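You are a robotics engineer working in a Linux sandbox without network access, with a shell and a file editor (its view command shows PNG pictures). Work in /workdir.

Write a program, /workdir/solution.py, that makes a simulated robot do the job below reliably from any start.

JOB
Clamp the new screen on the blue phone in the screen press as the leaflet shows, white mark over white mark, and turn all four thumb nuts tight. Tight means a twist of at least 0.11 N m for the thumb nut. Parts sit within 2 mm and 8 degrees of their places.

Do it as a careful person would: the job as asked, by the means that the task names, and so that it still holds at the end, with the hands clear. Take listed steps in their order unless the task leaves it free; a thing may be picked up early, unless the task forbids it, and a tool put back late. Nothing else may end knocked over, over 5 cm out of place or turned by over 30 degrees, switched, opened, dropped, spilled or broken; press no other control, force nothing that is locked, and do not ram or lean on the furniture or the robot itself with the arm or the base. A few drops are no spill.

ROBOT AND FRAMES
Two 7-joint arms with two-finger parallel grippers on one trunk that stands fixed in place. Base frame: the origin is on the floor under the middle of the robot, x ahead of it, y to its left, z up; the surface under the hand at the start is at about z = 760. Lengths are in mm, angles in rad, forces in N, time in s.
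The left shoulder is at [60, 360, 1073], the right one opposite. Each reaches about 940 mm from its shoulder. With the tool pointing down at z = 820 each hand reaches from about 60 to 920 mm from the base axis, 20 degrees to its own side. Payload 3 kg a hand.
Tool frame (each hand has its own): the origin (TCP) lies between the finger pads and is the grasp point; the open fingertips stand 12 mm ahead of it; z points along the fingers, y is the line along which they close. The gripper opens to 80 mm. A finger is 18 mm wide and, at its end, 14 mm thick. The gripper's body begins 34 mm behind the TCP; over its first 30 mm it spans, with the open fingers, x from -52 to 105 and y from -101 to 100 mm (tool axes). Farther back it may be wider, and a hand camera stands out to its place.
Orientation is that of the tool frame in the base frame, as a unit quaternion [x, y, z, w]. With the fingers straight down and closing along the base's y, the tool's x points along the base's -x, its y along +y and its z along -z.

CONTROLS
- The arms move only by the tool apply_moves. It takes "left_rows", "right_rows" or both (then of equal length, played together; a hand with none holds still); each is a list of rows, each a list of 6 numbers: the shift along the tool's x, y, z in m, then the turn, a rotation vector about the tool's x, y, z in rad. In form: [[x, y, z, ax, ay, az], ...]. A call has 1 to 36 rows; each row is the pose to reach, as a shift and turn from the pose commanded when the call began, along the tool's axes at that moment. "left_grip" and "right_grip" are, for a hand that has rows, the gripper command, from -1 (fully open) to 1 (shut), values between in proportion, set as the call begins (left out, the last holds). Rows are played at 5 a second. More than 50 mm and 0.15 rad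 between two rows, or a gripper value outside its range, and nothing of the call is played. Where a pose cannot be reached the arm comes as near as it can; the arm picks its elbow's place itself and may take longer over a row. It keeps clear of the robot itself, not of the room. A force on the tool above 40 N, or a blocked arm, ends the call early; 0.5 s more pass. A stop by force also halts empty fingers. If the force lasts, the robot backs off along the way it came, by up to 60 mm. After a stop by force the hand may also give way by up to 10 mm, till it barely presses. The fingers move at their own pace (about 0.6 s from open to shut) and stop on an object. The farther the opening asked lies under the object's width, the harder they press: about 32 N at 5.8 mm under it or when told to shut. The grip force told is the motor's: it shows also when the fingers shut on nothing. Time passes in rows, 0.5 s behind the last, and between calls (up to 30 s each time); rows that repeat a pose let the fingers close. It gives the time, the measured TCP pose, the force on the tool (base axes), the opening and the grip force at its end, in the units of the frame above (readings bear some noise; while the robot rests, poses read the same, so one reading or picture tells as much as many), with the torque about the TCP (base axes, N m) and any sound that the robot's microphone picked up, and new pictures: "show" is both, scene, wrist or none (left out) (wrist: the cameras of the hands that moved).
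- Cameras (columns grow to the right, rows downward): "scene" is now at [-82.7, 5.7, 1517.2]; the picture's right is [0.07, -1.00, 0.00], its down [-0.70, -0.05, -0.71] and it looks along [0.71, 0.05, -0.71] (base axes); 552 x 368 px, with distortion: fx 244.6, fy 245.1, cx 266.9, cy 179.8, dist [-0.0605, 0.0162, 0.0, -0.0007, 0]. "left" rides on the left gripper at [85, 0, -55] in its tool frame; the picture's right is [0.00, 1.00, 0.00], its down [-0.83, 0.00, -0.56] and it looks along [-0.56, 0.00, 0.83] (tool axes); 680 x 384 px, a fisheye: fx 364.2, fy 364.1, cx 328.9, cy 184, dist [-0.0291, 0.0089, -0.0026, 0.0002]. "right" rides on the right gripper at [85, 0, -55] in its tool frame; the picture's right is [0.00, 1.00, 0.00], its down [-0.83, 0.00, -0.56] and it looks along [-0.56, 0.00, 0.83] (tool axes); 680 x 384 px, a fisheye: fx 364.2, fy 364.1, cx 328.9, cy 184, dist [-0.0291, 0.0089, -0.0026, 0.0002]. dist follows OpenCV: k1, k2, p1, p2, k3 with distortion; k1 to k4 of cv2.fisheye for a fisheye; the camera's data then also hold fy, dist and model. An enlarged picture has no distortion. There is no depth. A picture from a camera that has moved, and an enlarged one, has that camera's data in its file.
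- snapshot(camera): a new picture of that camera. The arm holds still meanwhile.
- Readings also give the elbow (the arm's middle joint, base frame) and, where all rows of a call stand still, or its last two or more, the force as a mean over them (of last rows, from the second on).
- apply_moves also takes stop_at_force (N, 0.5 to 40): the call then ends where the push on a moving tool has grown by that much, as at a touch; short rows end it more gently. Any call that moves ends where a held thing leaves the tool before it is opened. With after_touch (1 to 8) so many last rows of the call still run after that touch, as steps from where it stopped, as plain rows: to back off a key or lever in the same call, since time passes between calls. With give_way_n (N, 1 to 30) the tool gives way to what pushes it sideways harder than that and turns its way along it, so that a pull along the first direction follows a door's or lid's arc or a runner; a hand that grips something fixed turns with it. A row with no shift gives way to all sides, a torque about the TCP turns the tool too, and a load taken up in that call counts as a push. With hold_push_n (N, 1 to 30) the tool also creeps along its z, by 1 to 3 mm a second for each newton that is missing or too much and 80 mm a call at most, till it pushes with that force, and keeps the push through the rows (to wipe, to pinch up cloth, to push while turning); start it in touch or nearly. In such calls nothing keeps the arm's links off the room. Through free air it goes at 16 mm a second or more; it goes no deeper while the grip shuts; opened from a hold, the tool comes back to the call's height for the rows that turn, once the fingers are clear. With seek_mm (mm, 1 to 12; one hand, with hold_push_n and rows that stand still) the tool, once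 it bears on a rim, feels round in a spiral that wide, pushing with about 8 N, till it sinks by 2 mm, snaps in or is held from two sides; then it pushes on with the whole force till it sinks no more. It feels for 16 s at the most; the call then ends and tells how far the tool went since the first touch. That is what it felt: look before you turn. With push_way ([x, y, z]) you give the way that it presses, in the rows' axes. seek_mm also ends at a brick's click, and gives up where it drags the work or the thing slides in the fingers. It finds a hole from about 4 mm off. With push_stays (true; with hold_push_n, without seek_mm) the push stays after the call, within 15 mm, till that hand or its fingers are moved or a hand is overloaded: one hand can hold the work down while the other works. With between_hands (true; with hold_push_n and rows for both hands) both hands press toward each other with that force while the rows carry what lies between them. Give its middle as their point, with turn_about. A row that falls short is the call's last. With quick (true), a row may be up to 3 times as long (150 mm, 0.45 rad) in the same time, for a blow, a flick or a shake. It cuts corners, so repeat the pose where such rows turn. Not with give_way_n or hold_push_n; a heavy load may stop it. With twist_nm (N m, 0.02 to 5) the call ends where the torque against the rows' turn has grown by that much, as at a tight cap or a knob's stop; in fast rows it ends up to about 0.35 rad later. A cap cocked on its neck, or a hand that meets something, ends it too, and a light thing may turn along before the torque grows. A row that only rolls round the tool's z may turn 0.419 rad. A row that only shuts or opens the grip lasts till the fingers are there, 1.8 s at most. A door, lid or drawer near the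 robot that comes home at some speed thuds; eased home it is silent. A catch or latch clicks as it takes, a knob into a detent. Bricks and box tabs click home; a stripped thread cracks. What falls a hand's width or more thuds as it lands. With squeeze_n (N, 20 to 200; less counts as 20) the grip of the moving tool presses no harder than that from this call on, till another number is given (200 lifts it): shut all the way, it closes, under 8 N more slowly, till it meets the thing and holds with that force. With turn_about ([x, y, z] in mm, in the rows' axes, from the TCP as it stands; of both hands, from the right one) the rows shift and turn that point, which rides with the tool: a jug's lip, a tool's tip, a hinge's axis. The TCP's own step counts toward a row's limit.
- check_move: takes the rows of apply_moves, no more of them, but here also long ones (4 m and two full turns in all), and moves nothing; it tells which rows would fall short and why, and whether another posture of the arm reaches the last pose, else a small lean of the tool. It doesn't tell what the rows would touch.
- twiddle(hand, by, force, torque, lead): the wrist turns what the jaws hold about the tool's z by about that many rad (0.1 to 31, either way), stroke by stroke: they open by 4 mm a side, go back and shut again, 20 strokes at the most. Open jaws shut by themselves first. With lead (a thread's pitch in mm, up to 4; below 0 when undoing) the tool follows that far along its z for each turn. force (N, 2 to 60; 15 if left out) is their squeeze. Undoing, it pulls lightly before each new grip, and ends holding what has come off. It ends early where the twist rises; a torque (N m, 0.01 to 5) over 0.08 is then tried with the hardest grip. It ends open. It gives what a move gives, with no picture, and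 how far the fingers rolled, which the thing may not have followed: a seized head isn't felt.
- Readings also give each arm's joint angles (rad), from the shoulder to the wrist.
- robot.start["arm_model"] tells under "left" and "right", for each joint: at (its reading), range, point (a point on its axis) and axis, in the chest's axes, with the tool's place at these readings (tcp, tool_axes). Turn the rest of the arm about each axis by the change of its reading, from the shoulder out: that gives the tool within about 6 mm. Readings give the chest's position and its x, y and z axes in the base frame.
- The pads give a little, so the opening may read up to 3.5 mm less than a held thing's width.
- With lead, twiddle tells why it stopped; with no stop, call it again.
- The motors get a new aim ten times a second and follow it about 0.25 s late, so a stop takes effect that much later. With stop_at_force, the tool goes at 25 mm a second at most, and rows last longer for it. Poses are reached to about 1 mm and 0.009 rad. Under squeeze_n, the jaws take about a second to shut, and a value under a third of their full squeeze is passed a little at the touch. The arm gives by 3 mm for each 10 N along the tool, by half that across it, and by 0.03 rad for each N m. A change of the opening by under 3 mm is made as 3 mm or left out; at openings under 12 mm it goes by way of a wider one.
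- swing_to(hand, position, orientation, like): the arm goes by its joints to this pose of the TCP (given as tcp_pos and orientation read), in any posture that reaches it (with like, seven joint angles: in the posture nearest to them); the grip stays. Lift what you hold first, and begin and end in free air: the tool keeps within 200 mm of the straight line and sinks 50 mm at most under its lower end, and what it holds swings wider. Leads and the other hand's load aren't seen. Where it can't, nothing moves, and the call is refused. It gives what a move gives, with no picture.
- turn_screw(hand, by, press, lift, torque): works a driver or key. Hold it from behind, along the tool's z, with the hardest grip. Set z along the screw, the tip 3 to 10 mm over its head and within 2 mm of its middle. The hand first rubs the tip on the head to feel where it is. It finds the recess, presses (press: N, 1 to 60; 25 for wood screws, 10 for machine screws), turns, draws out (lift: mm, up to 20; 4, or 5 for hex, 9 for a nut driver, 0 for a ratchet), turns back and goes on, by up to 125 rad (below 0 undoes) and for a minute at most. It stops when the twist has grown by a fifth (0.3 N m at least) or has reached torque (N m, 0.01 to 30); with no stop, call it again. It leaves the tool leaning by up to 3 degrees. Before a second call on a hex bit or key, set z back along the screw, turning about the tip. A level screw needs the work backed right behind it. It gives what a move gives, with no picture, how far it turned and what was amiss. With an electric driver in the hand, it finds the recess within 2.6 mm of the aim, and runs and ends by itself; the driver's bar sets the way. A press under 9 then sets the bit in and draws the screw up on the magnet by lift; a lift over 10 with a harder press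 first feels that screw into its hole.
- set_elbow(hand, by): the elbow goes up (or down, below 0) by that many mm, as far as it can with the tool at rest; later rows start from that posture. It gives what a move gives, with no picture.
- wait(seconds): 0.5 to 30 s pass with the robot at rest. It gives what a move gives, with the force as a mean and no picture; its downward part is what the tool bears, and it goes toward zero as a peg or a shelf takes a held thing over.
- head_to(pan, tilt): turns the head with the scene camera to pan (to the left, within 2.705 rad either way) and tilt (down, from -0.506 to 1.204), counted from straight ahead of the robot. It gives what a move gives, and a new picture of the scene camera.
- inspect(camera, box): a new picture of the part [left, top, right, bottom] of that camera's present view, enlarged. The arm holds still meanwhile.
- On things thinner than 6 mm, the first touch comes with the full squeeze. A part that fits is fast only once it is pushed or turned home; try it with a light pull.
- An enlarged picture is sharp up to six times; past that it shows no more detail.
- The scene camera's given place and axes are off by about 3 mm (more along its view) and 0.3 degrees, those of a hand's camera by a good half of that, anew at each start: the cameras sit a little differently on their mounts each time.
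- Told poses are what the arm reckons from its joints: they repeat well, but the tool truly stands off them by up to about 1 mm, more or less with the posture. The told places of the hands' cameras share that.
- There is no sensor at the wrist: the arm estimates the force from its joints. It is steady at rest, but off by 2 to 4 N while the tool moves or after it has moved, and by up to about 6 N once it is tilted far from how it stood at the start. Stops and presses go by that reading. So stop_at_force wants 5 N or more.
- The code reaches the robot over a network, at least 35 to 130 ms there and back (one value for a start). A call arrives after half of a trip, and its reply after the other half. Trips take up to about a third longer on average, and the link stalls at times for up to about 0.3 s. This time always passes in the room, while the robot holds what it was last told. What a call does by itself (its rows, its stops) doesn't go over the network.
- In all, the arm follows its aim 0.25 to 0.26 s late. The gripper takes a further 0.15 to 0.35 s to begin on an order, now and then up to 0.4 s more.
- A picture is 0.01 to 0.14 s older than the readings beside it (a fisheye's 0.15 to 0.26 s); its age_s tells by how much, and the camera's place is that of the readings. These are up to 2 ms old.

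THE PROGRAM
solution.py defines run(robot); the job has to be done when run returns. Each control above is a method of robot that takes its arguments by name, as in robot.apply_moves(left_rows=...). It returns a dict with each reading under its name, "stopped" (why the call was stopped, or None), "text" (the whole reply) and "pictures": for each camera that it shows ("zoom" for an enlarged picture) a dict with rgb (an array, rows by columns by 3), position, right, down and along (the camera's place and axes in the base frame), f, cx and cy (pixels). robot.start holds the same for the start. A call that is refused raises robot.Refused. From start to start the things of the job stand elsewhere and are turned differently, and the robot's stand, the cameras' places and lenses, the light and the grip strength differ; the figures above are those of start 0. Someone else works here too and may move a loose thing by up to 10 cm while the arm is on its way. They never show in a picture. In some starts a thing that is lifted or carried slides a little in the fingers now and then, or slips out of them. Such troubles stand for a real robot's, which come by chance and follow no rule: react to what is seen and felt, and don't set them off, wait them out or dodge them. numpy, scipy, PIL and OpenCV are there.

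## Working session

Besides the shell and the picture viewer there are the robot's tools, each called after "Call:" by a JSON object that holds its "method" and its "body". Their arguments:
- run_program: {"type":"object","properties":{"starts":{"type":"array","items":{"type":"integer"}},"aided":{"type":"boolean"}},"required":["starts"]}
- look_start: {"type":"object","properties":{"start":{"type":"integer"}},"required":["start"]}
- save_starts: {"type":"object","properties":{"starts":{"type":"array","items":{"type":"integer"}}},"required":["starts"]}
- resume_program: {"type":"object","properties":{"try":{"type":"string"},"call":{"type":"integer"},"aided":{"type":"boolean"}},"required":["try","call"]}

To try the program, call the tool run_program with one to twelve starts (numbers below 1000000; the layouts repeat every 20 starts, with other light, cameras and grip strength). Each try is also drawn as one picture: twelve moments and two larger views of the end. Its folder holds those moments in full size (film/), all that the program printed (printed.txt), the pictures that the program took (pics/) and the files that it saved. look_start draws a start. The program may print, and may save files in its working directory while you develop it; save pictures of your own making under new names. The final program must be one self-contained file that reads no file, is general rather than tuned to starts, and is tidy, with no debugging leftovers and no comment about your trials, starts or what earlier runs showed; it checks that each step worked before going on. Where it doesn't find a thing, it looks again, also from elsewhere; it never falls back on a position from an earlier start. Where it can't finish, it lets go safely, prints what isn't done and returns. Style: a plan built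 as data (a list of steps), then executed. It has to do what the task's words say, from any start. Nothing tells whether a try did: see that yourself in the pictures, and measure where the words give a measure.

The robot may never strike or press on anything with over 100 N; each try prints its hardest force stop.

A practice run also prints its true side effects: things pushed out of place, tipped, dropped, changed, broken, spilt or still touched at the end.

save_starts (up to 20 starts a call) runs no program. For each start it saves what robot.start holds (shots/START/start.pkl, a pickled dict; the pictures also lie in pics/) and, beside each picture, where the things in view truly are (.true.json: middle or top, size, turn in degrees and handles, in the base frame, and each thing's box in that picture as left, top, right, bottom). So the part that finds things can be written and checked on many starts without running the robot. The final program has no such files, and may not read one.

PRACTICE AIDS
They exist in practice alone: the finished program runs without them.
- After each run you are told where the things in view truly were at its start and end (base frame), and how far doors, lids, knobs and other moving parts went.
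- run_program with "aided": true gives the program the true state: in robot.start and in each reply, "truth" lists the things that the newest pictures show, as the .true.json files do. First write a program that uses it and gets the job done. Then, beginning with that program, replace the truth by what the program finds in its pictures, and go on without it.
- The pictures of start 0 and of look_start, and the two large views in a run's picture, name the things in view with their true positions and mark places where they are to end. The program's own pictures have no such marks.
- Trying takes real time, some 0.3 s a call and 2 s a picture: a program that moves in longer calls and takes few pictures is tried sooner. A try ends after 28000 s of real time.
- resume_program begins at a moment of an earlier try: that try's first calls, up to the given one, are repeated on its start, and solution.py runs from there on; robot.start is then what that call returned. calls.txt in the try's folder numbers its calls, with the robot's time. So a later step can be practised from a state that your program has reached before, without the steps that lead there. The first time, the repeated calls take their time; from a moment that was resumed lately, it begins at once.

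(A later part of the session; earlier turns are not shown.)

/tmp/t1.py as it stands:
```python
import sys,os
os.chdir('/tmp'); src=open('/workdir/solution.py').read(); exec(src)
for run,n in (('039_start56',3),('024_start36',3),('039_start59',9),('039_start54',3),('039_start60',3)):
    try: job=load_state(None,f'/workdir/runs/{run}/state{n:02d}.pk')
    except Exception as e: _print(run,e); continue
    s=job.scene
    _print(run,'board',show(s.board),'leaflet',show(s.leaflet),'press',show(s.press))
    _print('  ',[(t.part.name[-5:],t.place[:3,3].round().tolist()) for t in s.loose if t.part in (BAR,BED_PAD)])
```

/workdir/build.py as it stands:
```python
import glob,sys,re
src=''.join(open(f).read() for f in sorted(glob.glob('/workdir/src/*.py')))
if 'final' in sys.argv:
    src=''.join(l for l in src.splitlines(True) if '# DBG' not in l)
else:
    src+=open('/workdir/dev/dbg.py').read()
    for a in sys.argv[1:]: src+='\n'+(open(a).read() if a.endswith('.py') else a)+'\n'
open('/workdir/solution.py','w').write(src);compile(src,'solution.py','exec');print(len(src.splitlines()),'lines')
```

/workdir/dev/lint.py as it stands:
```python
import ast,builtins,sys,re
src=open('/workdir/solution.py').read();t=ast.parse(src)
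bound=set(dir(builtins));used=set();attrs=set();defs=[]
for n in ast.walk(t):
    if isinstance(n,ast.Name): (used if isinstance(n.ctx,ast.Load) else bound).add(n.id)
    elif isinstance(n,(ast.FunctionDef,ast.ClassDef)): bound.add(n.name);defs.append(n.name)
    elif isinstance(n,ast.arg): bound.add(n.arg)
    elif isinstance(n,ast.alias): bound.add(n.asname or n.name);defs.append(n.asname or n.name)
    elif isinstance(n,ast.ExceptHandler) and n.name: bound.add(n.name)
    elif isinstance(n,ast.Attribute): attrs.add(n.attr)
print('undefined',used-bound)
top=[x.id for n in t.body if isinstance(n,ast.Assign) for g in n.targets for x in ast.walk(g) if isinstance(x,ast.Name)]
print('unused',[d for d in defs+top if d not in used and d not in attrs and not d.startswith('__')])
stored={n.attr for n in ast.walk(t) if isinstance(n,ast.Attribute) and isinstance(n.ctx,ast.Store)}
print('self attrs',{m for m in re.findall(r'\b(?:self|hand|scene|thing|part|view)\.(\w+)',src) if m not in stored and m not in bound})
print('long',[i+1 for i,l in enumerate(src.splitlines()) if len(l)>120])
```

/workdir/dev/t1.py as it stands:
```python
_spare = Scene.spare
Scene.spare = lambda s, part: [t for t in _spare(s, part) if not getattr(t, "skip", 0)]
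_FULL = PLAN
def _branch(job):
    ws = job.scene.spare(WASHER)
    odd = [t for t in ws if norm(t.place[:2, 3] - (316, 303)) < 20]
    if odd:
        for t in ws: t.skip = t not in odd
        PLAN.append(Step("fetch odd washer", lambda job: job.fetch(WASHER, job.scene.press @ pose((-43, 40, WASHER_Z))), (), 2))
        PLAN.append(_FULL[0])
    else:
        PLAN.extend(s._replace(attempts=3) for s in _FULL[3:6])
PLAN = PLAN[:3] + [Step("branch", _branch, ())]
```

```bash
cd /workdir; grep -v "^scan" runs/045_start69/log.txt | cut -c1-190; grep -h swing_to runs/045*/replies.txt | cut -c1-330; sed -n 30,70p runs/045_start69/replies.txt | grep apply | cut -c1-230 | tail -12; sed -n 1,30p src/a_geometry.py
```

```text
== 0 survey the bench call 0 clock 0.0 
survey 0.7 0.93 ['plate', 'd pad', 'n pad', 'phone', 'creen', 'p bar', 'p bar', 'b nut', 'b nut', 'b nut', 'b nut', 'asher', 'asher', 'asher', 'asher'] 
== 1 calibrate the right camera call 9 clock 6.1 
calibrate right 0.92 [ 2.37  0.84 -0.56] [-1.78 -3.17 -0.14] [517.71  40.61 766.  ] h -0.1 t 0.1 
== 2 calibrate the left camera call 18 clock 28.0 
calibrate left 0.93 [-0.83 -0.55 -0.33] [ 2.62 -3.03 -0.1 ] [516.76  40.37 766.  ] h 0.1 t 0.1 
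== 3 branch call 29 clock 47.0 
== 4 fetch odd washer call 29 clock 47.0 
look1 washer left 0.96 [317.74 302.91 766.48] h -0.0 t 30.9 True #1
look1 washer left 0.95 [316.83 303.45 764.2 ] h -0.0 t 30.1 True #2
look2 0.97 [316.88 303.37 764.2 ] h -0.0 t 30.0 #3
grasp [319.46 303.35 780.26  -3.14   0.     0.08] 28.06 hold [10.28  0.   12.6  -3.14  0.    0.6 ] room 11.8 
gripped 15.7 [-0.4 -1.4  0.3] 
look1 washer left 1.0 [356.18 -19.53 765.86] h 83.2 t 0.4 True #4
look2 1.0 [356.2  -19.58 765.8 ] h 83.3 t 0.5 #5
grasp [356.2  -19.48 779.    -1.69  -0.01   0.  ] 28.06 hold [ 0.   -0.   13.2  -3.14  0.    0.  ] room 12.0 
gripped 16.1 [0.4 0.  1.1] 
== 5 survey the bench call 64 clock 99.6 
survey 0.76 0.94 ['d pad', 'n pad', 'plate', 'phone', 'creen', 'p bar', 'p bar', 'b nut', 'b nut', 'b nut', 'b nut', 'asher', 'asher', 'asher'] 
The screen is clamped and all four nuts are tight.
66 swing_to {'hand': 'left', 'position': [380, 440, 1050], 'orientation': [0.0, 1.0, 0.0, 0.0], 'like': [0.131, -0.126, 0.11, 2.332, 0.017, 0.934, 0.23]} 105.8 [ 380.2  439.8 1049.3] [ 2.6 -0.6  1.8] 16.2 [-0.32 -0.68  0.07  2.76  0.05  1.06 -0.29] 
66 swing_to {'hand': 'left', 'position': [380, 440, 1050], 'orientation': [0.0, 1.0, 0.0, 0.0], 'like': [0.227, 0.028, 0.108, 2.007, -0.003, 1.107, 0.337]} 105.2 [ 380.5  440.1 1050. ] [0.2 1.  1.5] 16.1 [-0.49 -0.7   0.24  2.75  0.17  1.08 -0.39] 
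46 apply_moves {'left_rows': (15, array([ 33.01, 322.26,  -4.08,  -0.06,   0.06,  -1.45]))} 74.3 [355.8 -19.1 831.2] [ 0.5 -1.5  1.5] 15.7 [-0.89 -0.94  1.86  2.35  1.26  0.95 -1.59] 
47 apply_moves {'left_rows': (16, array([-0. , -0. , 50.3,  0. ,  0. , -0. ])), 'stop_at_force': 6} 78.0 [355.7 -18.6 785.4] [-0.3 -0.4  1.1] 15.7 [-0.97 -0.99  1.99  2.32  1.36  0.9  -1.64] stopped in row 16 (left hand): the forc
48 apply_moves {'left_rows': (3, array([-0.31,  0.79,  4.7 ,  0.  ,  0.01,  0.  ])), 'stop_at_force': 6} 79.1 [355.8 -18.8 785.4] [0.5 0.1 1.5] 15.7 [-0.97 -0.99  1.99  2.32  1.36  0.9  -1.64] stopped in row 3 (left hand): the for
49 apply_moves {'left_rows': (2, array([-0., -0.,  0., -0., -0., -0.])), 'squeeze_n': 20, 'left_grip': 0.34850000000000003} 80.4 [355.8 -18.9 785.4] [-0.5  0.1  1.2] 25.9 [-0.97 -0.99  1.99  2.32  1.35  0.9  -1.63] 
51 apply_moves {'left_rows': (2, array([ -0.,   0., -50.,  -0.,   0.,   0.]))} 82.5 [355.8 -18.9 835.6] [-0.2  0.3 -1.1] 25.9 [-0.88 -0.93  1.85  2.35  1.23  0.95 -1.58] 
52 apply_moves {'left_rows': (2, array([ -1.34, -55.  , -54.59,  -0.  ,   0.  ,  -0.  ])), 'left_grip': 0.2985} 85.5 [301.3 -13.7 889.6] [-0.1 -0.2 -0.6] 29.0 [-0.58 -0.88  1.63  2.48  1.13  1.01 -1.46] 
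56 apply_moves {'left_rows': (3, array([ 0.68, 55.14, 60.84, -0.  , -0.01, -0.  ])), 'left_grip': 0.2985} 89.4 [355.6 -19.7 828.8] [-1.3 -1.2  0.5] 29.0 [-0.89 -0.93  1.88  2.35  1.25  0.94 -1.58] 
60 apply_moves {'left_rows': (1, array([ 0.12,  0.21, 10.05,  0.  , -0.  , -0.  ])), 'left_grip': 0.2985} 93.1 [355.7 -19.8 819.1] [-0.4 -0.5  0.9] 29.0 [-0.92 -0.94  1.91  2.35  1.28  0.92 -1.6 ] 
61 apply_moves {'left_rows': (12, array([ 0.,  0., 40., -0., -0.,  0.])), 'stop_at_force': 6} 96.1 [356.2 -19.6 779.4] [ 0.4 -0.4  1.2] 29.0 [-0.99 -0.98  2.02  2.31  1.36  0.88 -1.65] 
62 apply_moves {'left_rows': (2, array([-0.,  0.,  0.,  0., -0., -0.])), 'squeeze_n': 20, 'left_grip': 1.0} 97.6 [356.2 -19.5 779.5] [0.4 0.  1.1] 16.1 [-0.99 -0.98  2.02  2.31  1.36  0.88 -1.65] 
64 apply_moves {'left_rows': (2, array([  0.,   0., -50.,   0.,  -0.,   0.]))} 99.6 [356.3 -19.4 829.3] [-0.4 -0.5 -0.4] 16.1 [-0.9  -0.93  1.87  2.35  1.26  0.94 -1.59] 
65 apply_moves {'left_rows': (15, array([ 456.74,  -30.73, -224.8 ,   -0.01,    0.01,   -1.69]))} 103.4 [ 379.9  439.1 1051.8] [ 0.8 -1.2 -1. ] 16.1 [-1.18 -1.02  0.84  2.7   0.7   1.33 -0.85] 
"""Clamp a new screen on the phone in the screen press.

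The head camera surveys the table. Each hand calibrates its own camera on the press. Every part is
then measured from close by, grasped, measured again in the hand, set down under a force guard and
checked. Last, the four thumb nuts are run down and tightened crosswise.

Lengths are in mm, angles in rad. A pose is a 4 x 4 matrix in the base frame. A part's origin is the
middle of its underside, with x along its length (toward the white mark, if it has one).
"""
from collections import Counter, namedtuple
from copy import copy
from functools import lru_cache
from itertools import product, takewhile

import cv2
import numpy as np
from numpy.linalg import inv, norm
from scipy.optimize import linear_sum_assignment
from scipy.spatial.transform import Rotation


class Setback(Exception):
    """A step did not work out and may be tried again."""


# ---------------------------------------------------------------------------------------- frames

X, Y, Z = np.eye(3)
```

```bash
cd /workdir && rm -rf dev/src_v6 && cp -r src dev/src_v6 && python3 build.py final && python3 dev/lint.py && grep -n -i "dbg\|open(\|pickle\|truth" solution.py | head; cp solution.py dev/final_v6.py
```

```text
1706 lines
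undefined set()
unused ['run']
self attrs set()
long []
```

Call:
{"method": "run_program", "body": {"starts": [86,87,89,90,91,93,95,99,102,103]}}

```text
start 86: the program ran to its end; ended at 1708 s after 980 calls; force stops 0; side effects: none; picture: runs/046_start86/film.png
truly, at the start (base frame, mm): bed pad middle [641.0, 185.0, 775.0], turned -90.0 degrees; screenless phone middle [555.0, 185.0, 771.0], turned -90.0 degrees; new screen middle [469.0, 185.0, 775.0], turned -90.0 degrees; cushion pad middle [641.0, -205.0, 775.0], turned -90.0 degrees; press plate middle [555.0, -205.0, 770.0], turned -90.0 degrees; clamp bar middle [616.0, 317.0, 771.0], turned 100.0 degrees; clamp bar middle [458.0, -263.0, 771.0], turned -91.0 degrees; thick washer middle [538.0, -32.0, 769.0], turned 5.0 degrees; thick washer middle [426.0, -185.0, 769.0], turned -169.0 degrees; thick washer middle [406.0, 64.0, 763.0], turned 52.0 degrees; thick washer middle [567.0, -320.0, 769.0], turned 163.0 degrees; thumb nut middle [409.0, 149.0, 768.0], turned 6.0 degrees; thumb nut middle [413.0, -141.0, 770.0], turned 94.0 degrees; thumb nut middle [430.0, -223.0, 773.0], turned 172.0 degrees; thumb nut middle [478.0, -44.0, 773.0], turned 87.0 degrees; job board middle [555.0, -10.0, 766.0], turned -90.0 degrees
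truly, at the end (base frame, mm): bed pad middle [616.0, -9.0, 784.0], turned -91.0 degrees; screenless phone middle [616.0, -9.0, 790.0], turned -90.0 degrees; new screen middle [616.0, -9.0, 795.0], turned -90.0 degrees; cushion pad middle [617.0, -10.0, 799.0], turned -91.0 degrees; press plate middle [617.0, -9.0, 806.0], turned -91.0 degrees; clamp bar middle [617.0, 31.0, 815.0], turned 89.0 degrees; clamp bar middle [616.0, -49.0, 814.0], turned -90.0 degrees; thick washer middle [574.0, 31.0, 823.0], turned -8.0 degrees; thick washer middle [574.0, -49.0, 823.0], turned -171.0 degrees; thick washer middle [660.0, 30.0, 823.0], turned -161.0 degrees; thick washer middle [659.0, -50.0, 822.0], turned 168.0 degrees; thumb nut middle [574.0, 31.0, 833.0], turned 0.0 degrees; thumb nut middle [573.0, -49.0, 833.0], turned 98.0 degrees; thumb nut middle [660.0, 30.0, 833.0], turned 172.0 degrees; thumb nut middle [659.0, -50.0, 832.0], turned -51.0 degrees; picture frame strut middle [625.0, -676.0, 798.0], turned to 0.0 degrees (shut -88.0, open 0.0)
truly, parts that move: picture frame strut turns from -88 (shut) to 0 (open) degrees: 0 at the start, 0 to 0 on the way, 0 at the end
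Setback: the blue phone is not where it was.
The screen is clamped and all four nuts are tight.

start 87: the program ran to its end; ended at 537 s after 325 calls; force stops 0; side effects: none; picture: runs/046_start87/film.png
truly, at the start (base frame, mm): bed pad middle [591.0, 335.0, 775.0], turned -90.0 degrees; screenless phone middle [505.0, 335.0, 771.0], turned -90.0 degrees; new screen middle [419.0, 335.0, 775.0], turned -90.0 degrees; cushion pad middle [591.0, -55.0, 775.0], turned -90.0 degrees; press plate middle [405.0, 75.0, 770.0], turned 132.0 degrees; clamp bar middle [525.0, 442.0, 771.0], turned -90.0 degrees; clamp bar middle [604.0, -186.0, 771.0], turned 63.0 degrees; thick washer middle [446.0, -31.0, 769.0], turned -26.0 degrees; thick washer middle [413.0, 213.0, 769.0], turned -96.0 degrees; thick washer middle [396.0, -52.0, 769.0], turned 61.0 degrees; thick washer middle [359.0, 263.0, 763.0], turned 120.0 degrees; thumb nut middle [509.0, 482.0, 768.0], turned -107.0 degrees; thumb nut middle [432.0, 450.0, 773.0], turned 68.0 degrees; thumb nut middle [364.0, 215.0, 770.0], turned 131.0 degrees; thumb nut middle [416.0, -129.0, 773.0], turned -72.0 degrees; leaflet middle [745.0, 180.0, 893.0], turned -90.0 degrees
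truly, at the end (base frame, mm): bed pad middle [567.0, 139.0, 784.0], turned -90.0 degrees; screenless phone middle [567.0, 140.0, 792.0], turned -90.0 degrees; new screen middle [568.0, 140.0, 797.0], turned -90.0 degrees; cushion pad middle [567.0, 140.0, 801.0], turned -90.0 degrees; press plate middle [567.0, 140.0, 808.0], turned 90.0 degrees; clamp bar middle [568.0, 100.0, 816.0], turned -90.0 degrees; clamp bar middle [567.0, 180.0, 817.0], turned 91.0 degrees; thick washer middle [610.0, 100.0, 824.0], turned -21.0 degrees; thick washer middle [610.0, 180.0, 825.0], turned -98.0 degrees; thick washer middle [524.0, 99.0, 824.0], turned 71.0 degrees; thick washer middle [359.0, 263.0, 763.0], turned 120.0 degrees; thumb nut middle [509.0, 482.0, 768.0], turned -108.0 degrees; thumb nut middle [432.0, 450.0, 773.0], turned 68.0 degrees; thumb nut middle [364.0, 215.0, 770.0], turned 132.0 degrees; thumb nut middle [416.0, -129.0, 773.0], turned -72.0 degrees; picture frame strut middle [575.0, -526.0, 798.0], turned to 0.0 degrees (shut -88.0, open 0.0)
truly, parts that move: picture frame strut turns from -88 (shut) to 0 (open) degrees: 0 at the start, 0 to 0 on the way, 0 at the end
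Setback: the left arm was stopped: stopped in row 5 (left hand): the held thing left the tool; the commanded pose is now the measured one.
Setback: the right arm was stopped: stopped in row 18 (right hand): the arm was blocked (forearm on something outside); the commanded pose is now the measured one.
Setback: the right arm was stopped: stopped in row 2 (right hand): the arm was blocked (forearm on something outside); the commanded pose is now the measured one.
Setback: the right arm was stopped: stopped in row 2 (right hand): the arm was blocked (forearm on something outside); the commanded pose is now the measured one.
Setback: the right arm was stopped: stopped in row 2 (right hand): the arm was blocked (forearm on something outside); the commanded pose is now the measured one.
Setback: the right arm was stopped: stopped in row 3 (right hand): the arm was blocked; the commanded pose is now the measured one.
Not done: lay the near left washer, and the 45 steps after it.
Setback: the right arm was stopped: stopped in row 2 (right hand): the arm was blocked; the commanded pose is now the measured one.

start 89: the program ran to its end; ended at 1710 s after 1005 calls; force stops 0; side effects: none; picture: runs/046_start89/film.png
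truly, at the start (base frame, mm): bed pad middle [541.0, 235.0, 775.0], turned -90.0 degrees; screenless phone middle [455.0, 235.0, 771.0], turned -90.0 degrees; new screen middle [369.0, 235.0, 775.0], turned -90.0 degrees; cushion pad middle [541.0, -155.0, 775.0], turned -90.0 degrees; press plate middle [337.0, -148.0, 770.0], turned -106.0 degrees; clamp bar middle [545.0, 375.0, 770.0], turned -40.0 degrees; clamp bar middle [481.0, -295.0, 770.0], turned 164.0 degrees; thick washer middle [316.0, 303.0, 767.0], turned -101.0 degrees; thick washer middle [322.0, 103.0, 769.0], turned -90.0 degrees; thick washer middle [330.0, 57.0, 769.0], turned -114.0 degrees; thick washer middle [471.0, -123.0, 769.0], turned -46.0 degrees; thumb nut middle [426.0, -6.0, 773.0], turned -69.0 degrees; thumb nut middle [404.0, 80.0, 773.0], turned -100.0 degrees; thumb nut middle [455.0, -189.0, 773.0], turned 29.0 degrees; thumb nut middle [308.0, 211.0, 768.0], turned 88.0 degrees; leaflet middle [695.0, 80.0, 893.0], turned -90.0 degrees
truly, at the end (base frame, mm): bed pad middle [517.0, 40.0, 784.0], turned -90.0 degrees; screenless phone middle [517.0, 40.0, 791.0], turned -91.0 degrees; new screen middle [517.0, 40.0, 795.0], turned -91.0 degrees; cushion pad middle [518.0, 39.0, 799.0], turned -90.0 degrees; press plate middle [518.0, 39.0, 806.0], turned -90.0 degrees; clamp bar middle [518.0, 0.0, 815.0], turned -90.0 degrees; clamp bar middle [517.0, 79.0, 815.0], turned 90.0 degrees; thick washer middle [474.0, 79.0, 823.0], turned 158.0 degrees; thick washer middle [560.0, -2.0, 822.0], turned -89.0 degrees; thick washer middle [475.0, -1.0, 823.0], turned -113.0 degrees; thick washer middle [561.0, 79.0, 823.0], turned -48.0 degrees; thumb nut middle [474.0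, 0.0, 833.0], turned -51.0 degrees; thumb nut middle [560.0, -1.0, 832.0], turned 149.0 degrees; thumb nut middle [561.0, 79.0, 833.0], turned 22.0 degrees; thumb nut middle [475.0, 80.0, 833.0], turned 126.0 degrees; picture frame strut middle [525.0, -626.0, 798.0], turned to 0.0 degrees (shut -88.0, open 0.0)
truly, parts that move: picture frame strut turns from -88 (shut) to 0 (open) degrees: 0 at the start, 0 to 0 on the way, 0 at the end
The screen is clamped and all four nuts are tight.

start 90: the program ran to its end; ended at 2078 s after 1266 calls; force stops 0; side effects: none; picture: runs/046_start90/film.png
truly, at the start (base frame, mm): bed pad middle [541.0, 135.0, 775.0], turned -90.0 degrees; screenless phone middle [455.0, 135.0, 771.0], turned -90.0 degrees; new screen middle [369.0, 135.0, 775.0], turned -90.0 degrees; cushion pad middle [541.0, -255.0, 775.0], turned -90.0 degrees; press plate middle [332.0, -279.0, 770.0], turned -99.0 degrees; clamp bar middle [450.0, 283.0, 769.0], turned -56.0 degrees; clamp bar middle [577.0, -387.0, 771.0], turned -143.0 degrees; thick washer middle [323.0, -70.0, 769.0], turned -111.0 degrees; thick washer middle [386.0, -38.0, 769.0], turned 13.0 degrees; thick washer middle [409.0, -216.0, 769.0], turned 136.0 degrees; thick washer middle [472.0, -403.0, 763.0], turned 162.0 degrees; thumb nut middle [410.0, 21.0, 773.0], turned -90.0 degrees; thumb nut middle [422.0, -259.0, 773.0], turned 144.0 degrees; thumb nut middle [410.0, -87.0, 773.0], turned -90.0 degrees; thumb nut middle [312.0, 1.0, 769.0], turned -73.0 degrees; job board middle [455.0, -60.0, 766.0], turned -90.0 degrees
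truly, at the end (base frame, mm): bed pad middle [516.0, -60.0, 784.0], turned -92.0 degrees; screenless phone middle [516.0, -60.0, 790.0], turned -92.0 degrees; new screen middle [516.0, -61.0, 795.0], turned -92.0 degrees; cushion pad middle [516.0, -61.0, 799.0], turned -91.0 degrees; press plate middle [516.0, -60.0, 806.0], turned -91.0 degrees; clamp bar middle [518.0, -21.0, 815.0], turned -92.0 degrees; clamp bar middle [515.0, -101.0, 815.0], turned -92.0 degrees; thick washer middle [559.0, -22.0, 823.0], turned 111.0 degrees; thick washer middle [471.0, -100.0, 823.0], turned 20.0 degrees; thick washer middle [557.0, -102.0, 823.0], turned 128.0 degrees; thick washer middle [474.0, -20.0, 823.0], turned 120.0 degrees; thumb nut middle [474.0, -19.0, 833.0], turned -100.0 degrees; thumb nut middle [560.0, -22.0, 833.0], turned 154.0 degrees; thumb nut middle [557.0, -102.0, 833.0], turned -82.0 degrees; thumb nut middle [472.0, -99.0, 833.0], turned -54.0 degrees; picture frame strut middle [525.0, -726.0, 798.0], turned to 0.0 degrees (shut -88.0, open 0.0)
truly, parts that move: picture frame strut turns from -88 (shut) to 0 (open) degrees: 0 at the start, 0 to 0 on the way, 0 at the end
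Setback: the left arm was stopped: stopped in row 8 (left hand): the held thing left the tool; the commanded pose is now the measured one.
The screen is clamped and all four nuts are tight.

start 91: the program ran to its end; ended at 1879 s after 1181 calls; force stops 0; side effects: none; picture: runs/046_start91/film.png
truly, at the start (base frame, mm): bed pad middle [641.0, 185.0, 775.0], turned -90.0 degrees; screenless phone middle [555.0, 185.0, 771.0], turned -90.0 degrees; new screen middle [469.0, 185.0, 775.0], turned -90.0 degrees; cushion pad middle [641.0, -205.0, 775.0], turned -90.0 degrees; press plate middle [555.0, -205.0, 770.0], turned -90.0 degrees; clamp bar middle [575.0, 292.0, 771.0], turned -90.0 degrees; clamp bar middle [497.0, -324.0, 771.0], turned -84.0 degrees; thick washer middle [433.0, -190.0, 769.0], turned 139.0 degrees; thick washer middle [576.0, 331.0, 763.0], turned -81.0 degrees; thick washer middle [447.0, -141.0, 769.0], turned 118.0 degrees; thick washer middle [429.0, 74.0, 769.0], turned -64.0 degrees; thumb nut middle [464.0, -14.0, 773.0], turned -62.0 degrees; thumb nut middle [469.0, 304.0, 773.0], turned 55.0 degrees; thumb nut middle [408.0, -24.0, 768.0], turned -109.0 degrees; thumb nut middle [414.0, -237.0, 770.0], turned -60.0 degrees; job board middle [555.0, -10.0, 766.0], turned -90.0 degrees
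truly, at the end (base frame, mm): bed pad middle [616.0, -9.0, 784.0], turned -90.0 degrees; screenless phone middle [616.0, -9.0, 790.0], turned -91.0 degrees; new screen middle [616.0, -8.0, 795.0], turned -91.0 degrees; cushion pad middle [616.0, -9.0, 799.0], turned -91.0 degrees; press plate middle [616.0, -9.0, 806.0], turned -91.0 degrees; clamp bar middle [617.0, 31.0, 815.0], turned -91.0 degrees; clamp bar middle [616.0, -50.0, 815.0], turned -91.0 degrees; thick washer middle [659.0, -49.0, 823.0], turned 38.0 degrees; thick washer middle [573.0, -49.0, 823.0], turned 113.0 degrees; thick washer middle [573.0, 31.0, 823.0], turned 32.0 degrees; thick washer middle [660.0, 30.0, 823.0], turned -68.0 degrees; thumb nut middle [659.0, -49.0, 833.0], turned -53.0 degrees; thumb nut middle [573.0, 31.0, 833.0], turned 81.0 degrees; thumb nut middle [573.0, -49.0, 833.0], turned -112.0 degrees; thumb nut middle [659.0, 31.0, 833.0], turned -110.0 degrees; picture frame strut middle [625.0, -676.0, 798.0], turned to 0.0 degrees (shut -88.0, open 0.0)
truly, parts that move: picture frame strut turns from -88 (shut) to 0 (open) degrees: 0 at the start, 0 to 0 on the way, 0 at the end
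Setback: the left arm was stopped: stopped in row 2 (left hand): the held thing left the tool; the commanded pose is now the measured one.
The screen is clamped and all four nuts are tight.

start 93: the program ran to its end; ended at 1804 s after 1051 calls; force stops 0; side effects: none; picture: runs/046_start93/film.png
truly, at the start (base frame, mm): bed pad middle [591.0, 135.0, 775.0], turned -90.0 degrees; screenless phone middle [505.0, 135.0, 771.0], turned -90.0 degrees; new screen middle [419.0, 135.0, 775.0], turned -90.0 degrees; cushion pad middle [591.0, -255.0, 775.0], turned -90.0 degrees; press plate middle [397.0, -237.0, 770.0], turned 99.0 degrees; clamp bar middle [507.0, 245.0, 771.0], turned -98.0 degrees; clamp bar middle [596.0, -391.0, 771.0], turned -3.0 degrees; thick washer middle [416.0, 248.0, 769.0], turned -162.0 degrees; thick washer middle [430.0, 35.0, 769.0], turned 18.0 degrees; thick washer middle [483.0, 14.0, 769.0], turned -112.0 degrees; thick washer middle [647.0, -274.0, 766.0], turned 1.0 degrees; thumb nut middle [472.0, -238.0, 773.0], turned -170.0 degrees; thumb nut middle [496.0, -325.0, 773.0], turned -6.0 degrees; thumb nut middle [521.0, -249.0, 773.0], turned -154.0 degrees; thumb nut middle [411.0, -368.0, 773.0], turned -141.0 degrees; job board middle [505.0, -60.0, 766.0], turned -90.0 degrees
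truly, at the end (base frame, mm): bed pad middle [566.0, -61.0, 784.0], turned -90.0 degrees; screenless phone middle [566.0, -60.0, 790.0], turned -90.0 degrees; new screen middle [566.0, -60.0, 795.0], turned -90.0 degrees; cushion pad middle [566.0, -61.0, 799.0], turned -90.0 degrees; press plate middle [566.0, -60.0, 806.0], turned 90.0 degrees; clamp bar middle [566.0, -101.0, 815.0], turned -90.0 degrees; clamp bar middle [567.0, -21.0, 814.0], turned 90.0 degrees; thick washer middle [608.0, -101.0, 823.0], turned -162.0 degrees; thick washer middle [609.0, -21.0, 823.0], turned -79.0 degrees; thick washer middle [524.0, -101.0, 823.0], turned -114.0 degrees; thick washer middle [524.0, -20.0, 822.0], turned 5.0 degrees; thumb nut middle [523.0, -100.0, 833.0], turned 179.0 degrees; thumb nut middle [609.0, -100.0, 833.0], turned -1.0 degrees; thumb nut middle [523.0, -20.0, 832.0], turned 6.0 degrees; thumb nut middle [609.0, -20.0, 833.0], turned 139.0 degrees; picture frame strut middle [575.0, -727.0, 798.0], turned to 0.0 degrees (shut -88.0, open 0.0)
truly, parts that move: picture frame strut turns from -88 (shut) to 0 (open) degrees: 0 at the start, 0 to 0 on the way, 0 at the end
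Setback: the clamp bar is not where it was.
Setback: the fingers met something on the way to the clamp bar.
Setback: the washer is not where it was.
The screen is clamped and all four nuts are tight.

start 95: the program ran to its end; ended at 195 s after 122 calls; force stops 0; side effects: none; picture: runs/046_start95/film.png
truly, at the start (base frame, mm): bed pad middle [641.0, 335.0, 775.0], turned -90.0 degrees; screenless phone middle [555.0, 335.0, 771.0], turned -90.0 degrees; new screen middle [469.0, 335.0, 775.0], turned -90.0 degrees; cushion pad middle [641.0, -55.0, 775.0], turned -90.0 degrees; press plate middle [555.0, -55.0, 770.0], turned -90.0 degrees; clamp bar middle [626.0, 472.0, 771.0], turned -147.0 degrees; clamp bar middle [530.0, -167.0, 771.0], turned 93.0 degrees; thick washer middle [417.0, 190.0, 767.0], turned -52.0 degrees; thick washer middle [496.0, 439.0, 769.0], turned -100.0 degrees; thick washer middle [513.0, 48.0, 769.0], turned 61.0 degrees; thick washer middle [452.0, -28.0, 769.0], turned -153.0 degrees; thumb nut middle [434.0, 58.0, 773.0], turned -84.0 degrees; thumb nut middle [497.0, 207.0, 773.0], turned -54.0 degrees; thumb nut middle [449.0, 115.0, 773.0], turned -131.0 degrees; thumb nut middle [447.0, -119.0, 773.0], turned -29.0 degrees; job board middle [555.0, 140.0, 766.0], turned -90.0 degrees
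truly, at the end (base frame, mm): bed pad middle [641.0, 335.0, 775.0], turned -90.0 degrees; screenless phone middle [555.0, 335.0, 771.0], turned -90.0 degrees; new screen middle [469.0, 335.0, 775.0], turned -90.0 degrees; cushion pad middle [641.0, -55.0, 775.0], turned -90.0 degrees; press plate middle [555.0, -55.0, 770.0], turned -90.0 degrees; clamp bar middle [627.0, 473.0, 771.0], turned -146.0 degrees; clamp bar middle [530.0, -167.0, 771.0], turned 93.0 degrees; thick washer middle [417.0, 190.0, 767.0], turned -52.0 degrees; thick washer middle [496.0, 439.0, 769.0], turned -100.0 degrees; thick washer middle [513.0, 48.0, 769.0], turned 61.0 degrees; thick washer middle [452.0, -28.0, 769.0], turned -153.0 degrees; thumb nut middle [434.0, 58.0, 773.0], turned -84.0 degrees; thumb nut middle [497.0, 207.0, 773.0], turned -54.0 degrees; thumb nut middle [449.0, 115.0, 773.0], turned -131.0 degrees; thumb nut middle [447.0, -119.0, 773.0], turned -29.0 degrees; picture frame strut middle [625.0, -526.0, 798.0], turned to 0.0 degrees (shut -88.0, open 0.0)
truly, parts that move: picture frame strut turns from -88 (shut) to 0 (open) degrees: 0 at the start, 0 to 0 on the way, 0 at the end
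Setback: the fingers met something on the way to the red bed pad.
Setback: the fingers met something on the way to the red bed pad.
Setback: the fingers met something on the way to the red bed pad.
Setback: the fingers met something on the way to the red bed pad.
Setback: the fingers met something on the way to the red bed pad.
Not done: lay the bed pad, and the 55 steps after it.

start 99: the program ran to its end; ended at 2405 s after 1700 calls; force stops 0; side effects: none; picture: runs/046_start99/film.png
truly, at the start (base frame, mm): bed pad middle [691.0, 235.0, 775.0], turned -90.0 degrees; screenless phone middle [605.0, 235.0, 771.0], turned -90.0 degrees; new screen middle [519.0, 235.0, 775.0], turned -90.0 degrees; cushion pad middle [691.0, -155.0, 775.0], turned -90.0 degrees; press plate middle [605.0, -155.0, 770.0], turned -90.0 degrees; clamp bar middle [649.0, 353.0, 771.0], turned -89.0 degrees; clamp bar middle [689.0, -302.0, 770.0], turned 8.0 degrees; thick washer middle [537.0, -82.0, 769.0], turned 155.0 degrees; thick washer middle [467.0, 266.0, 768.0], turned 89.0 degrees; thick washer middle [503.0, 106.0, 769.0], turned 107.0 degrees; thick washer middle [458.0, -111.0, 763.0], turned -168.0 degrees; thumb nut middle [473.0, -70.0, 773.0], turned -149.0 degrees; thumb nut middle [538.0, -182.0, 773.0], turned 10.0 degrees; thumb nut middle [519.0, -282.0, 773.0], turned 52.0 degrees; thumb nut middle [564.0, 4.0, 773.0], turned 71.0 degrees; job board middle [605.0, 40.0, 766.0], turned -90.0 degrees
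truly, at the end (base frame, mm): bed pad middle [665.0, 42.0, 784.0], turned -91.0 degrees; screenless phone middle [664.0, 42.0, 790.0], turned -91.0 degrees; new screen middle [664.0, 42.0, 795.0], turned -91.0 degrees; cushion pad middle [664.0, 42.0, 800.0], turned -90.0 degrees; press plate middle [664.0, 42.0, 806.0], turned -91.0 degrees; clamp bar middle [665.0, 81.0, 815.0], turned -91.0 degrees; clamp bar middle [663.0, 1.0, 815.0], turned 89.0 degrees; thick washer middle [621.0, 82.0, 823.0], turned -138.0 degrees; thick washer middle [709.0, 81.0, 823.0], turned 118.0 degrees; thick washer middle [621.0, 2.0, 823.0], turned 107.0 degrees; thick washer middle [707.0, 1.0, 823.0], turned 179.0 degrees; thumb nut middle [708.0, 81.0, 833.0], turned -144.0 degrees; thumb nut middle [622.0, 82.0, 833.0], turned -9.0 degrees; thumb nut middle [706.0, 1.0, 833.0], turned 60.0 degrees; thumb nut middle [620.0, 2.0, 833.0], turned 144.0 degrees; picture frame strut middle [675.0, -626.0, 798.0], turned to 0.0 degrees (shut -88.0, open 0.0)
truly, parts that move: picture frame strut turns from -88 (shut) to 0 (open) degrees: 0 at the start, 0 to 0 on the way, 0 at the end
Setback: the fingers met something on the way to the clamp bar.
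Setback: a thumb nut does not stay tight.
Not done: confirm that the nuts are tight, and the 0 steps after it.

start 102: the program ran to its end; ended at 1923 s after 1240 calls; force stops 0; side effects: none; picture: runs/046_start102/film.png
truly, at the start (base frame, mm): bed pad middle [591.0, 185.0, 775.0], turned -90.0 degrees; screenless phone middle [505.0, 185.0, 771.0], turned -90.0 degrees; new screen middle [419.0, 185.0, 775.0], turned -90.0 degrees; cushion pad middle [591.0, -205.0, 775.0], turned -90.0 degrees; press plate middle [505.0, -205.0, 770.0], turned -90.0 degrees; clamp bar middle [525.0, 292.0, 771.0], turned -90.0 degrees; clamp bar middle [584.0, -331.0, 771.0], turned 57.0 degrees; thick washer middle [363.0, -53.0, 766.0], turned 112.0 degrees; thick washer middle [366.0, 15.0, 767.0], turned -110.0 degrees; thick washer middle [440.0, 302.0, 769.0], turned 166.0 degrees; thick washer middle [441.0, -128.0, 769.0], turned 171.0 degrees; thumb nut middle [410.0, -86.0, 773.0], turned 1.0 degrees; thumb nut middle [462.0, -41.0, 773.0], turned 113.0 degrees; thumb nut middle [378.0, -173.0, 773.0], turned 147.0 degrees; thumb nut middle [500.0, -305.0, 773.0], turned 2.0 degrees; suction cup middle [750.0, 290.0, 781.0], turned 90.0 degrees
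truly, at the end (base frame, mm): bed pad middle [567.0, -10.0, 784.0], turned -91.0 degrees; screenless phone middle [566.0, -10.0, 791.0], turned -91.0 degrees; new screen middle [566.0, -10.0, 795.0], turned -91.0 degrees; cushion pad middle [566.0, -10.0, 799.0], turned -90.0 degrees; press plate middle [566.0, -10.0, 806.0], turned -90.0 degrees; clamp bar middle [568.0, 29.0, 815.0], turned -90.0 degrees; clamp bar middle [566.0, -50.0, 815.0], turned 89.0 degrees; thick washer middle [608.0, -50.0, 823.0], turned 105.0 degrees; thick washer middle [523.0, -50.0, 823.0], turned -114.0 degrees; thick washer middle [611.0, 29.0, 823.0], turned -30.0 degrees; thick washer middle [523.0, 30.0, 823.0], turned -122.0 degrees; thumb nut middle [610.0, 29.0, 833.0], turned 0.0 degrees; thumb nut middle [523.0, -50.0, 833.0], turned 121.0 degrees; thumb nut middle [609.0, -51.0, 833.0], turned 156.0 degrees; thumb nut middle [524.0, 30.0, 833.0], turned -1.0 degrees; picture frame strut middle [575.0, -676.0, 798.0], turned to 0.0 degrees (shut -88.0, open 0.0)
truly, parts that move: picture frame strut turns from -88 (shut) to 0 (open) degrees: 0 at the start, 0 to 0 on the way, 0 at the end
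The screen is clamped and all four nuts are tight.

start 103: the program ran to its end; ended at 2409 s after 1542 calls; force stops 0; side effects: none; picture: runs/046_start103/film.png
truly, at the start (base frame, mm): bed pad middle [741.0, 235.0, 775.0], turned -90.0 degrees; screenless phone middle [655.0, 235.0, 771.0], turned -90.0 degrees; new screen middle [569.0, 235.0, 775.0], turned -90.0 degrees; cushion pad middle [741.0, -155.0, 775.0], turned -90.0 degrees; press plate middle [655.0, -155.0, 770.0], turned -90.0 degrees; clamp bar middle [572.0, 350.0, 771.0], turned 66.0 degrees; clamp bar middle [586.0, -267.0, 771.0], turned -78.0 degrees; thick washer middle [731.0, 380.0, 763.0], turned 29.0 degrees; thick washer middle [507.0, 173.0, 763.0], turned -8.0 degrees; thick washer middle [625.0, -58.0, 769.0], turned 20.0 degrees; thick washer middle [506.0, 83.0, 763.0], turned 45.0 degrees; thumb nut middle [553.0, -98.0, 773.0], turned -149.0 degrees; thumb nut middle [563.0, -48.0, 773.0], turned 147.0 degrees; thumb nut middle [585.0, 80.0, 773.0], turned 103.0 degrees; thumb nut middle [525.0, -186.0, 773.0], turned 103.0 degrees; screen press middle [717.0, 40.0, 801.0], turned -90.0 degrees
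truly, at the end (base frame, mm): bed pad middle [724.0, 47.0, 784.0], turned -94.0 degrees; screenless phone middle [724.0, 47.0, 790.0], turned -94.0 degrees; new screen middle [725.0, 47.0, 795.0], turned -95.0 degrees; cushion pad middle [725.0, 46.0, 800.0], turned -94.0 degrees; press plate middle [725.0, 46.0, 806.0], turned -94.0 degrees; clamp bar middle [727.0, 87.0, 815.0], turned 86.0 degrees; clamp bar middle [722.0, 6.0, 815.0], turned -95.0 degrees; thick washer middle [765.0, 4.0, 823.0], turned -146.0 degrees; thick washer middle [773.0, 83.0, 823.0], turned -17.0 degrees; thick washer middle [684.0, 89.0, 823.0], turned 112.0 degrees; thick washer middle [680.0, 10.0, 823.0], turned -75.0 degrees; thumb nut middle [765.0, 3.0, 833.0], turned -65.0 degrees; thumb nut middle [679.0, 10.0, 833.0], turned 154.0 degrees; thumb nut middle [770.0, 83.0, 833.0], turned 112.0 degrees; thumb nut middle [685.0, 89.0, 833.0], turned 94.0 degrees
truly, parts that move: picture frame strut turns from -88 (shut) to 0 (open) degrees: 0 at the start, 0 to 0 on the way, 0 at the end
The screen is clamped and all four nuts are tight.
```

```bash
cd /workdir; sed -n 28,52p runs/046_start95/calls.txt | cut -c1-330; echo; grep -n -i "blocked\|left the tool" runs/046_start87/calls.txt | cut -c1-260 | head; tail -32 runs/046_start87/calls.txt | cut -c1-220; ls runs/046_start87/film runs/046_start95/pics | head -60 | tr '\n' ' '; grep "^grasp\|^look" runs/044_start75/log.txt | head -3; sed -n 30,42p runs/044_start75/replies.txt | cut -c1-260
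```

```text
28 50.4 s wait
29 50.5 s inspect
30 55.2 s apply_moves
31 56.3 s wait
32 56.3 s inspect
33 58.6 s check_move
34 59.5 s apply_moves
35 60.6 s wait
36 60.6 s inspect
37 62.5 s check_move
38 63.8 s apply_moves
39 66.6 s apply_moves
40 67.8 s apply_moves
41 68.8 s apply_moves
42 72.3 s apply_moves
43 73.4 s head_to
44 73.4 s inspect
45 73.5 s inspect
46 73.5 s inspect
47 73.6 s inspect
48 73.6 s inspect
49 73.7 s inspect
50 87.5 s apply_moves
51 88.5 s wait
52 88.5 s inspect

294 387.7 s apply_moves
295 390.3 s apply_moves
296 391.7 s apply_moves
297 392.7 s wait
298 393.7 s apply_moves
299 394.8 s wait
300 394.8 s inspect
301 398.6 s apply_moves
302 399.7 s wait
303 399.8 s inspect
304 416.5 s apply_moves
305 420.7 s apply_moves
306 421.9 s wait
307 421.9 s inspect
308 456.1 s apply_moves
309 458.3 s apply_moves
310 459.4 s wait
311 459.4 s inspect
312 475.7 s apply_moves
313 479.7 s apply_moves
314 480.8 s wait
315 480.8 s inspect
316 488.1 s check_move
317 489.9 s apply_moves
318 491.0 s wait
319 491.0 s inspect
320 525.2 s apply_moves
321 528.6 s apply_moves
322 531.9 s apply_moves
323 533.6 s apply_moves
324 535.2 s apply_moves
325 537.1 s apply_moves
runs/046_start87/film: 00_0s.png 01_30s.png 02_55s.png 03_82s.png 04_106s.png 05_134s.png 06_175s.png 07_218s.png 08_274s.png 09_340s.png 10_422s.png 11_537s.png  runs/046_start95/pics: 000_left.json 000_left.png 000_right.json 000_right.png 000_scene.json 000_scene.png 003_scene.json 003_scene.png 004_zoom.json 004_zoom.png 005_zoom.json 005_zoom.png 006_zoom.json 006_zoom.png 007_zoom.json 007_zoom.png 008_zoom.json 008_zoom.png 009_zoom.json 009_zoom.png 013_zoom.json 013_zoom.png 017_zoom.json 017_zoom.png 021_zoom.json 021_zoom.png 027_zoom.json 027_zoom.png 031_zoom.json 031_zoom.png 035_zoom.json 035_zoom.png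 039_zoom.json 039_zoom.png 043_zoom.json 043_zoom.png 052_scene.json 052_scene.png 053_zoom.json 053_zoom.png 054_zoom.json 054_zoom.png 055_zoom.json 055_zoom.png 056_zoom.json look1 red bed pad left 0.92 [641.06 335.2  773.16] h 89.9 t 0.2 True #1
look2 0.95 [641.05 335.36 773.26] h 89.9 t 0.1 #2
grasp [639.95 335.38 784.91  -1.57  -0.    -0.09] 68.6 hold [ 0.    1.08 11.65 -3.14 -0.09  0.  ] room 4.2 
30 apply_moves {'left_rows': (11, array([ -13.64, -197.78,   16.07,   -0.  ,    0.  ,   -1.43])), 'left_grip': -0.7149999999999999} 56.0 [587.7 335.6 889.6] [ 0.5 -0.4 -1.4] 68.8 [-0.32  0.24  0.36  2.3  -0.14  0.62 -1.42] 
31 wait {'seconds': 0.5} 57.1 
32 inspect {'camera': 'left', 'box': [300, 0, 610, 314]} None 
33 check_move {'left_rows': (2, array([ -0.68,  52.48, 105.09,  -0.09,  -0.  ,   0.01]))} None every row is in reach
34 apply_moves {'left_rows': (2, array([-0.62, 47.76, 55.32, -0.09, -0.  ,  0.01])), 'left_grip': -0.7149999999999999} 59.4 [635.3 335.  835.2] [ 0.5 -0.2  0.2] 68.8 [-0.26  0.45  0.28  2.18 -0.28  0.45 -1.34] 
35 wait {'seconds': 0.5} 60.4 
36 inspect {'camera': 'left', 'box': [179, 0, 476, 344]} None 
37 check_move {'left_rows': (2, array([ 0.18,  0.05, 49.88,  0.  ,  0.  , -0.  ]))} None every row is in reach
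38 apply_moves {'left_rows': (1, array([ 0.15,  0.1 ,  9.88,  0.  ,  0.  , -0.  ])), 'left_grip': -0.7149999999999999} 62.3 [636.4 335.2 824.3] [-0.9  0.1 -1. ] 68.8 [-0.25  0.48  0.27  2.18 -0.29  0.43 -1.33] 
39 apply_moves {'left_rows': (12, array([-0.,  0., 40., -0.,  0.,  0.])), 'stop_at_force': 6} 65.2 [639.8 335.1 785.4] [ 0.9 -0.4 -0.3] 68.8 [-0.21  0.58  0.22  2.14 -0.34  0.36 -1.29] 
40 apply_moves {'left_rows': (2, array([-0., -0.,  0., -0.,  0.,  0.])), 'squeeze_n': 20, 'left_grip': 1.0} 67.1 [639.8 335.  785.3] [ 0.7 -0.4 -0.5] 58.0 [-0.21  0.58  0.22  2.14 -0.34  0.36 -1.29] 
41 wait {'seconds': 0.5} 68.2 
42 apply_moves {'left_rows': (2, array([  0.,   0., -50.,   0.,   0.,   0.]))} 69.1 [635.8 335.4 834.2] [-0.4  0.7 -0.9] 58.0 [-0.26  0.45  0.28  2.18 -0.28  0.44 -1.33] 
```

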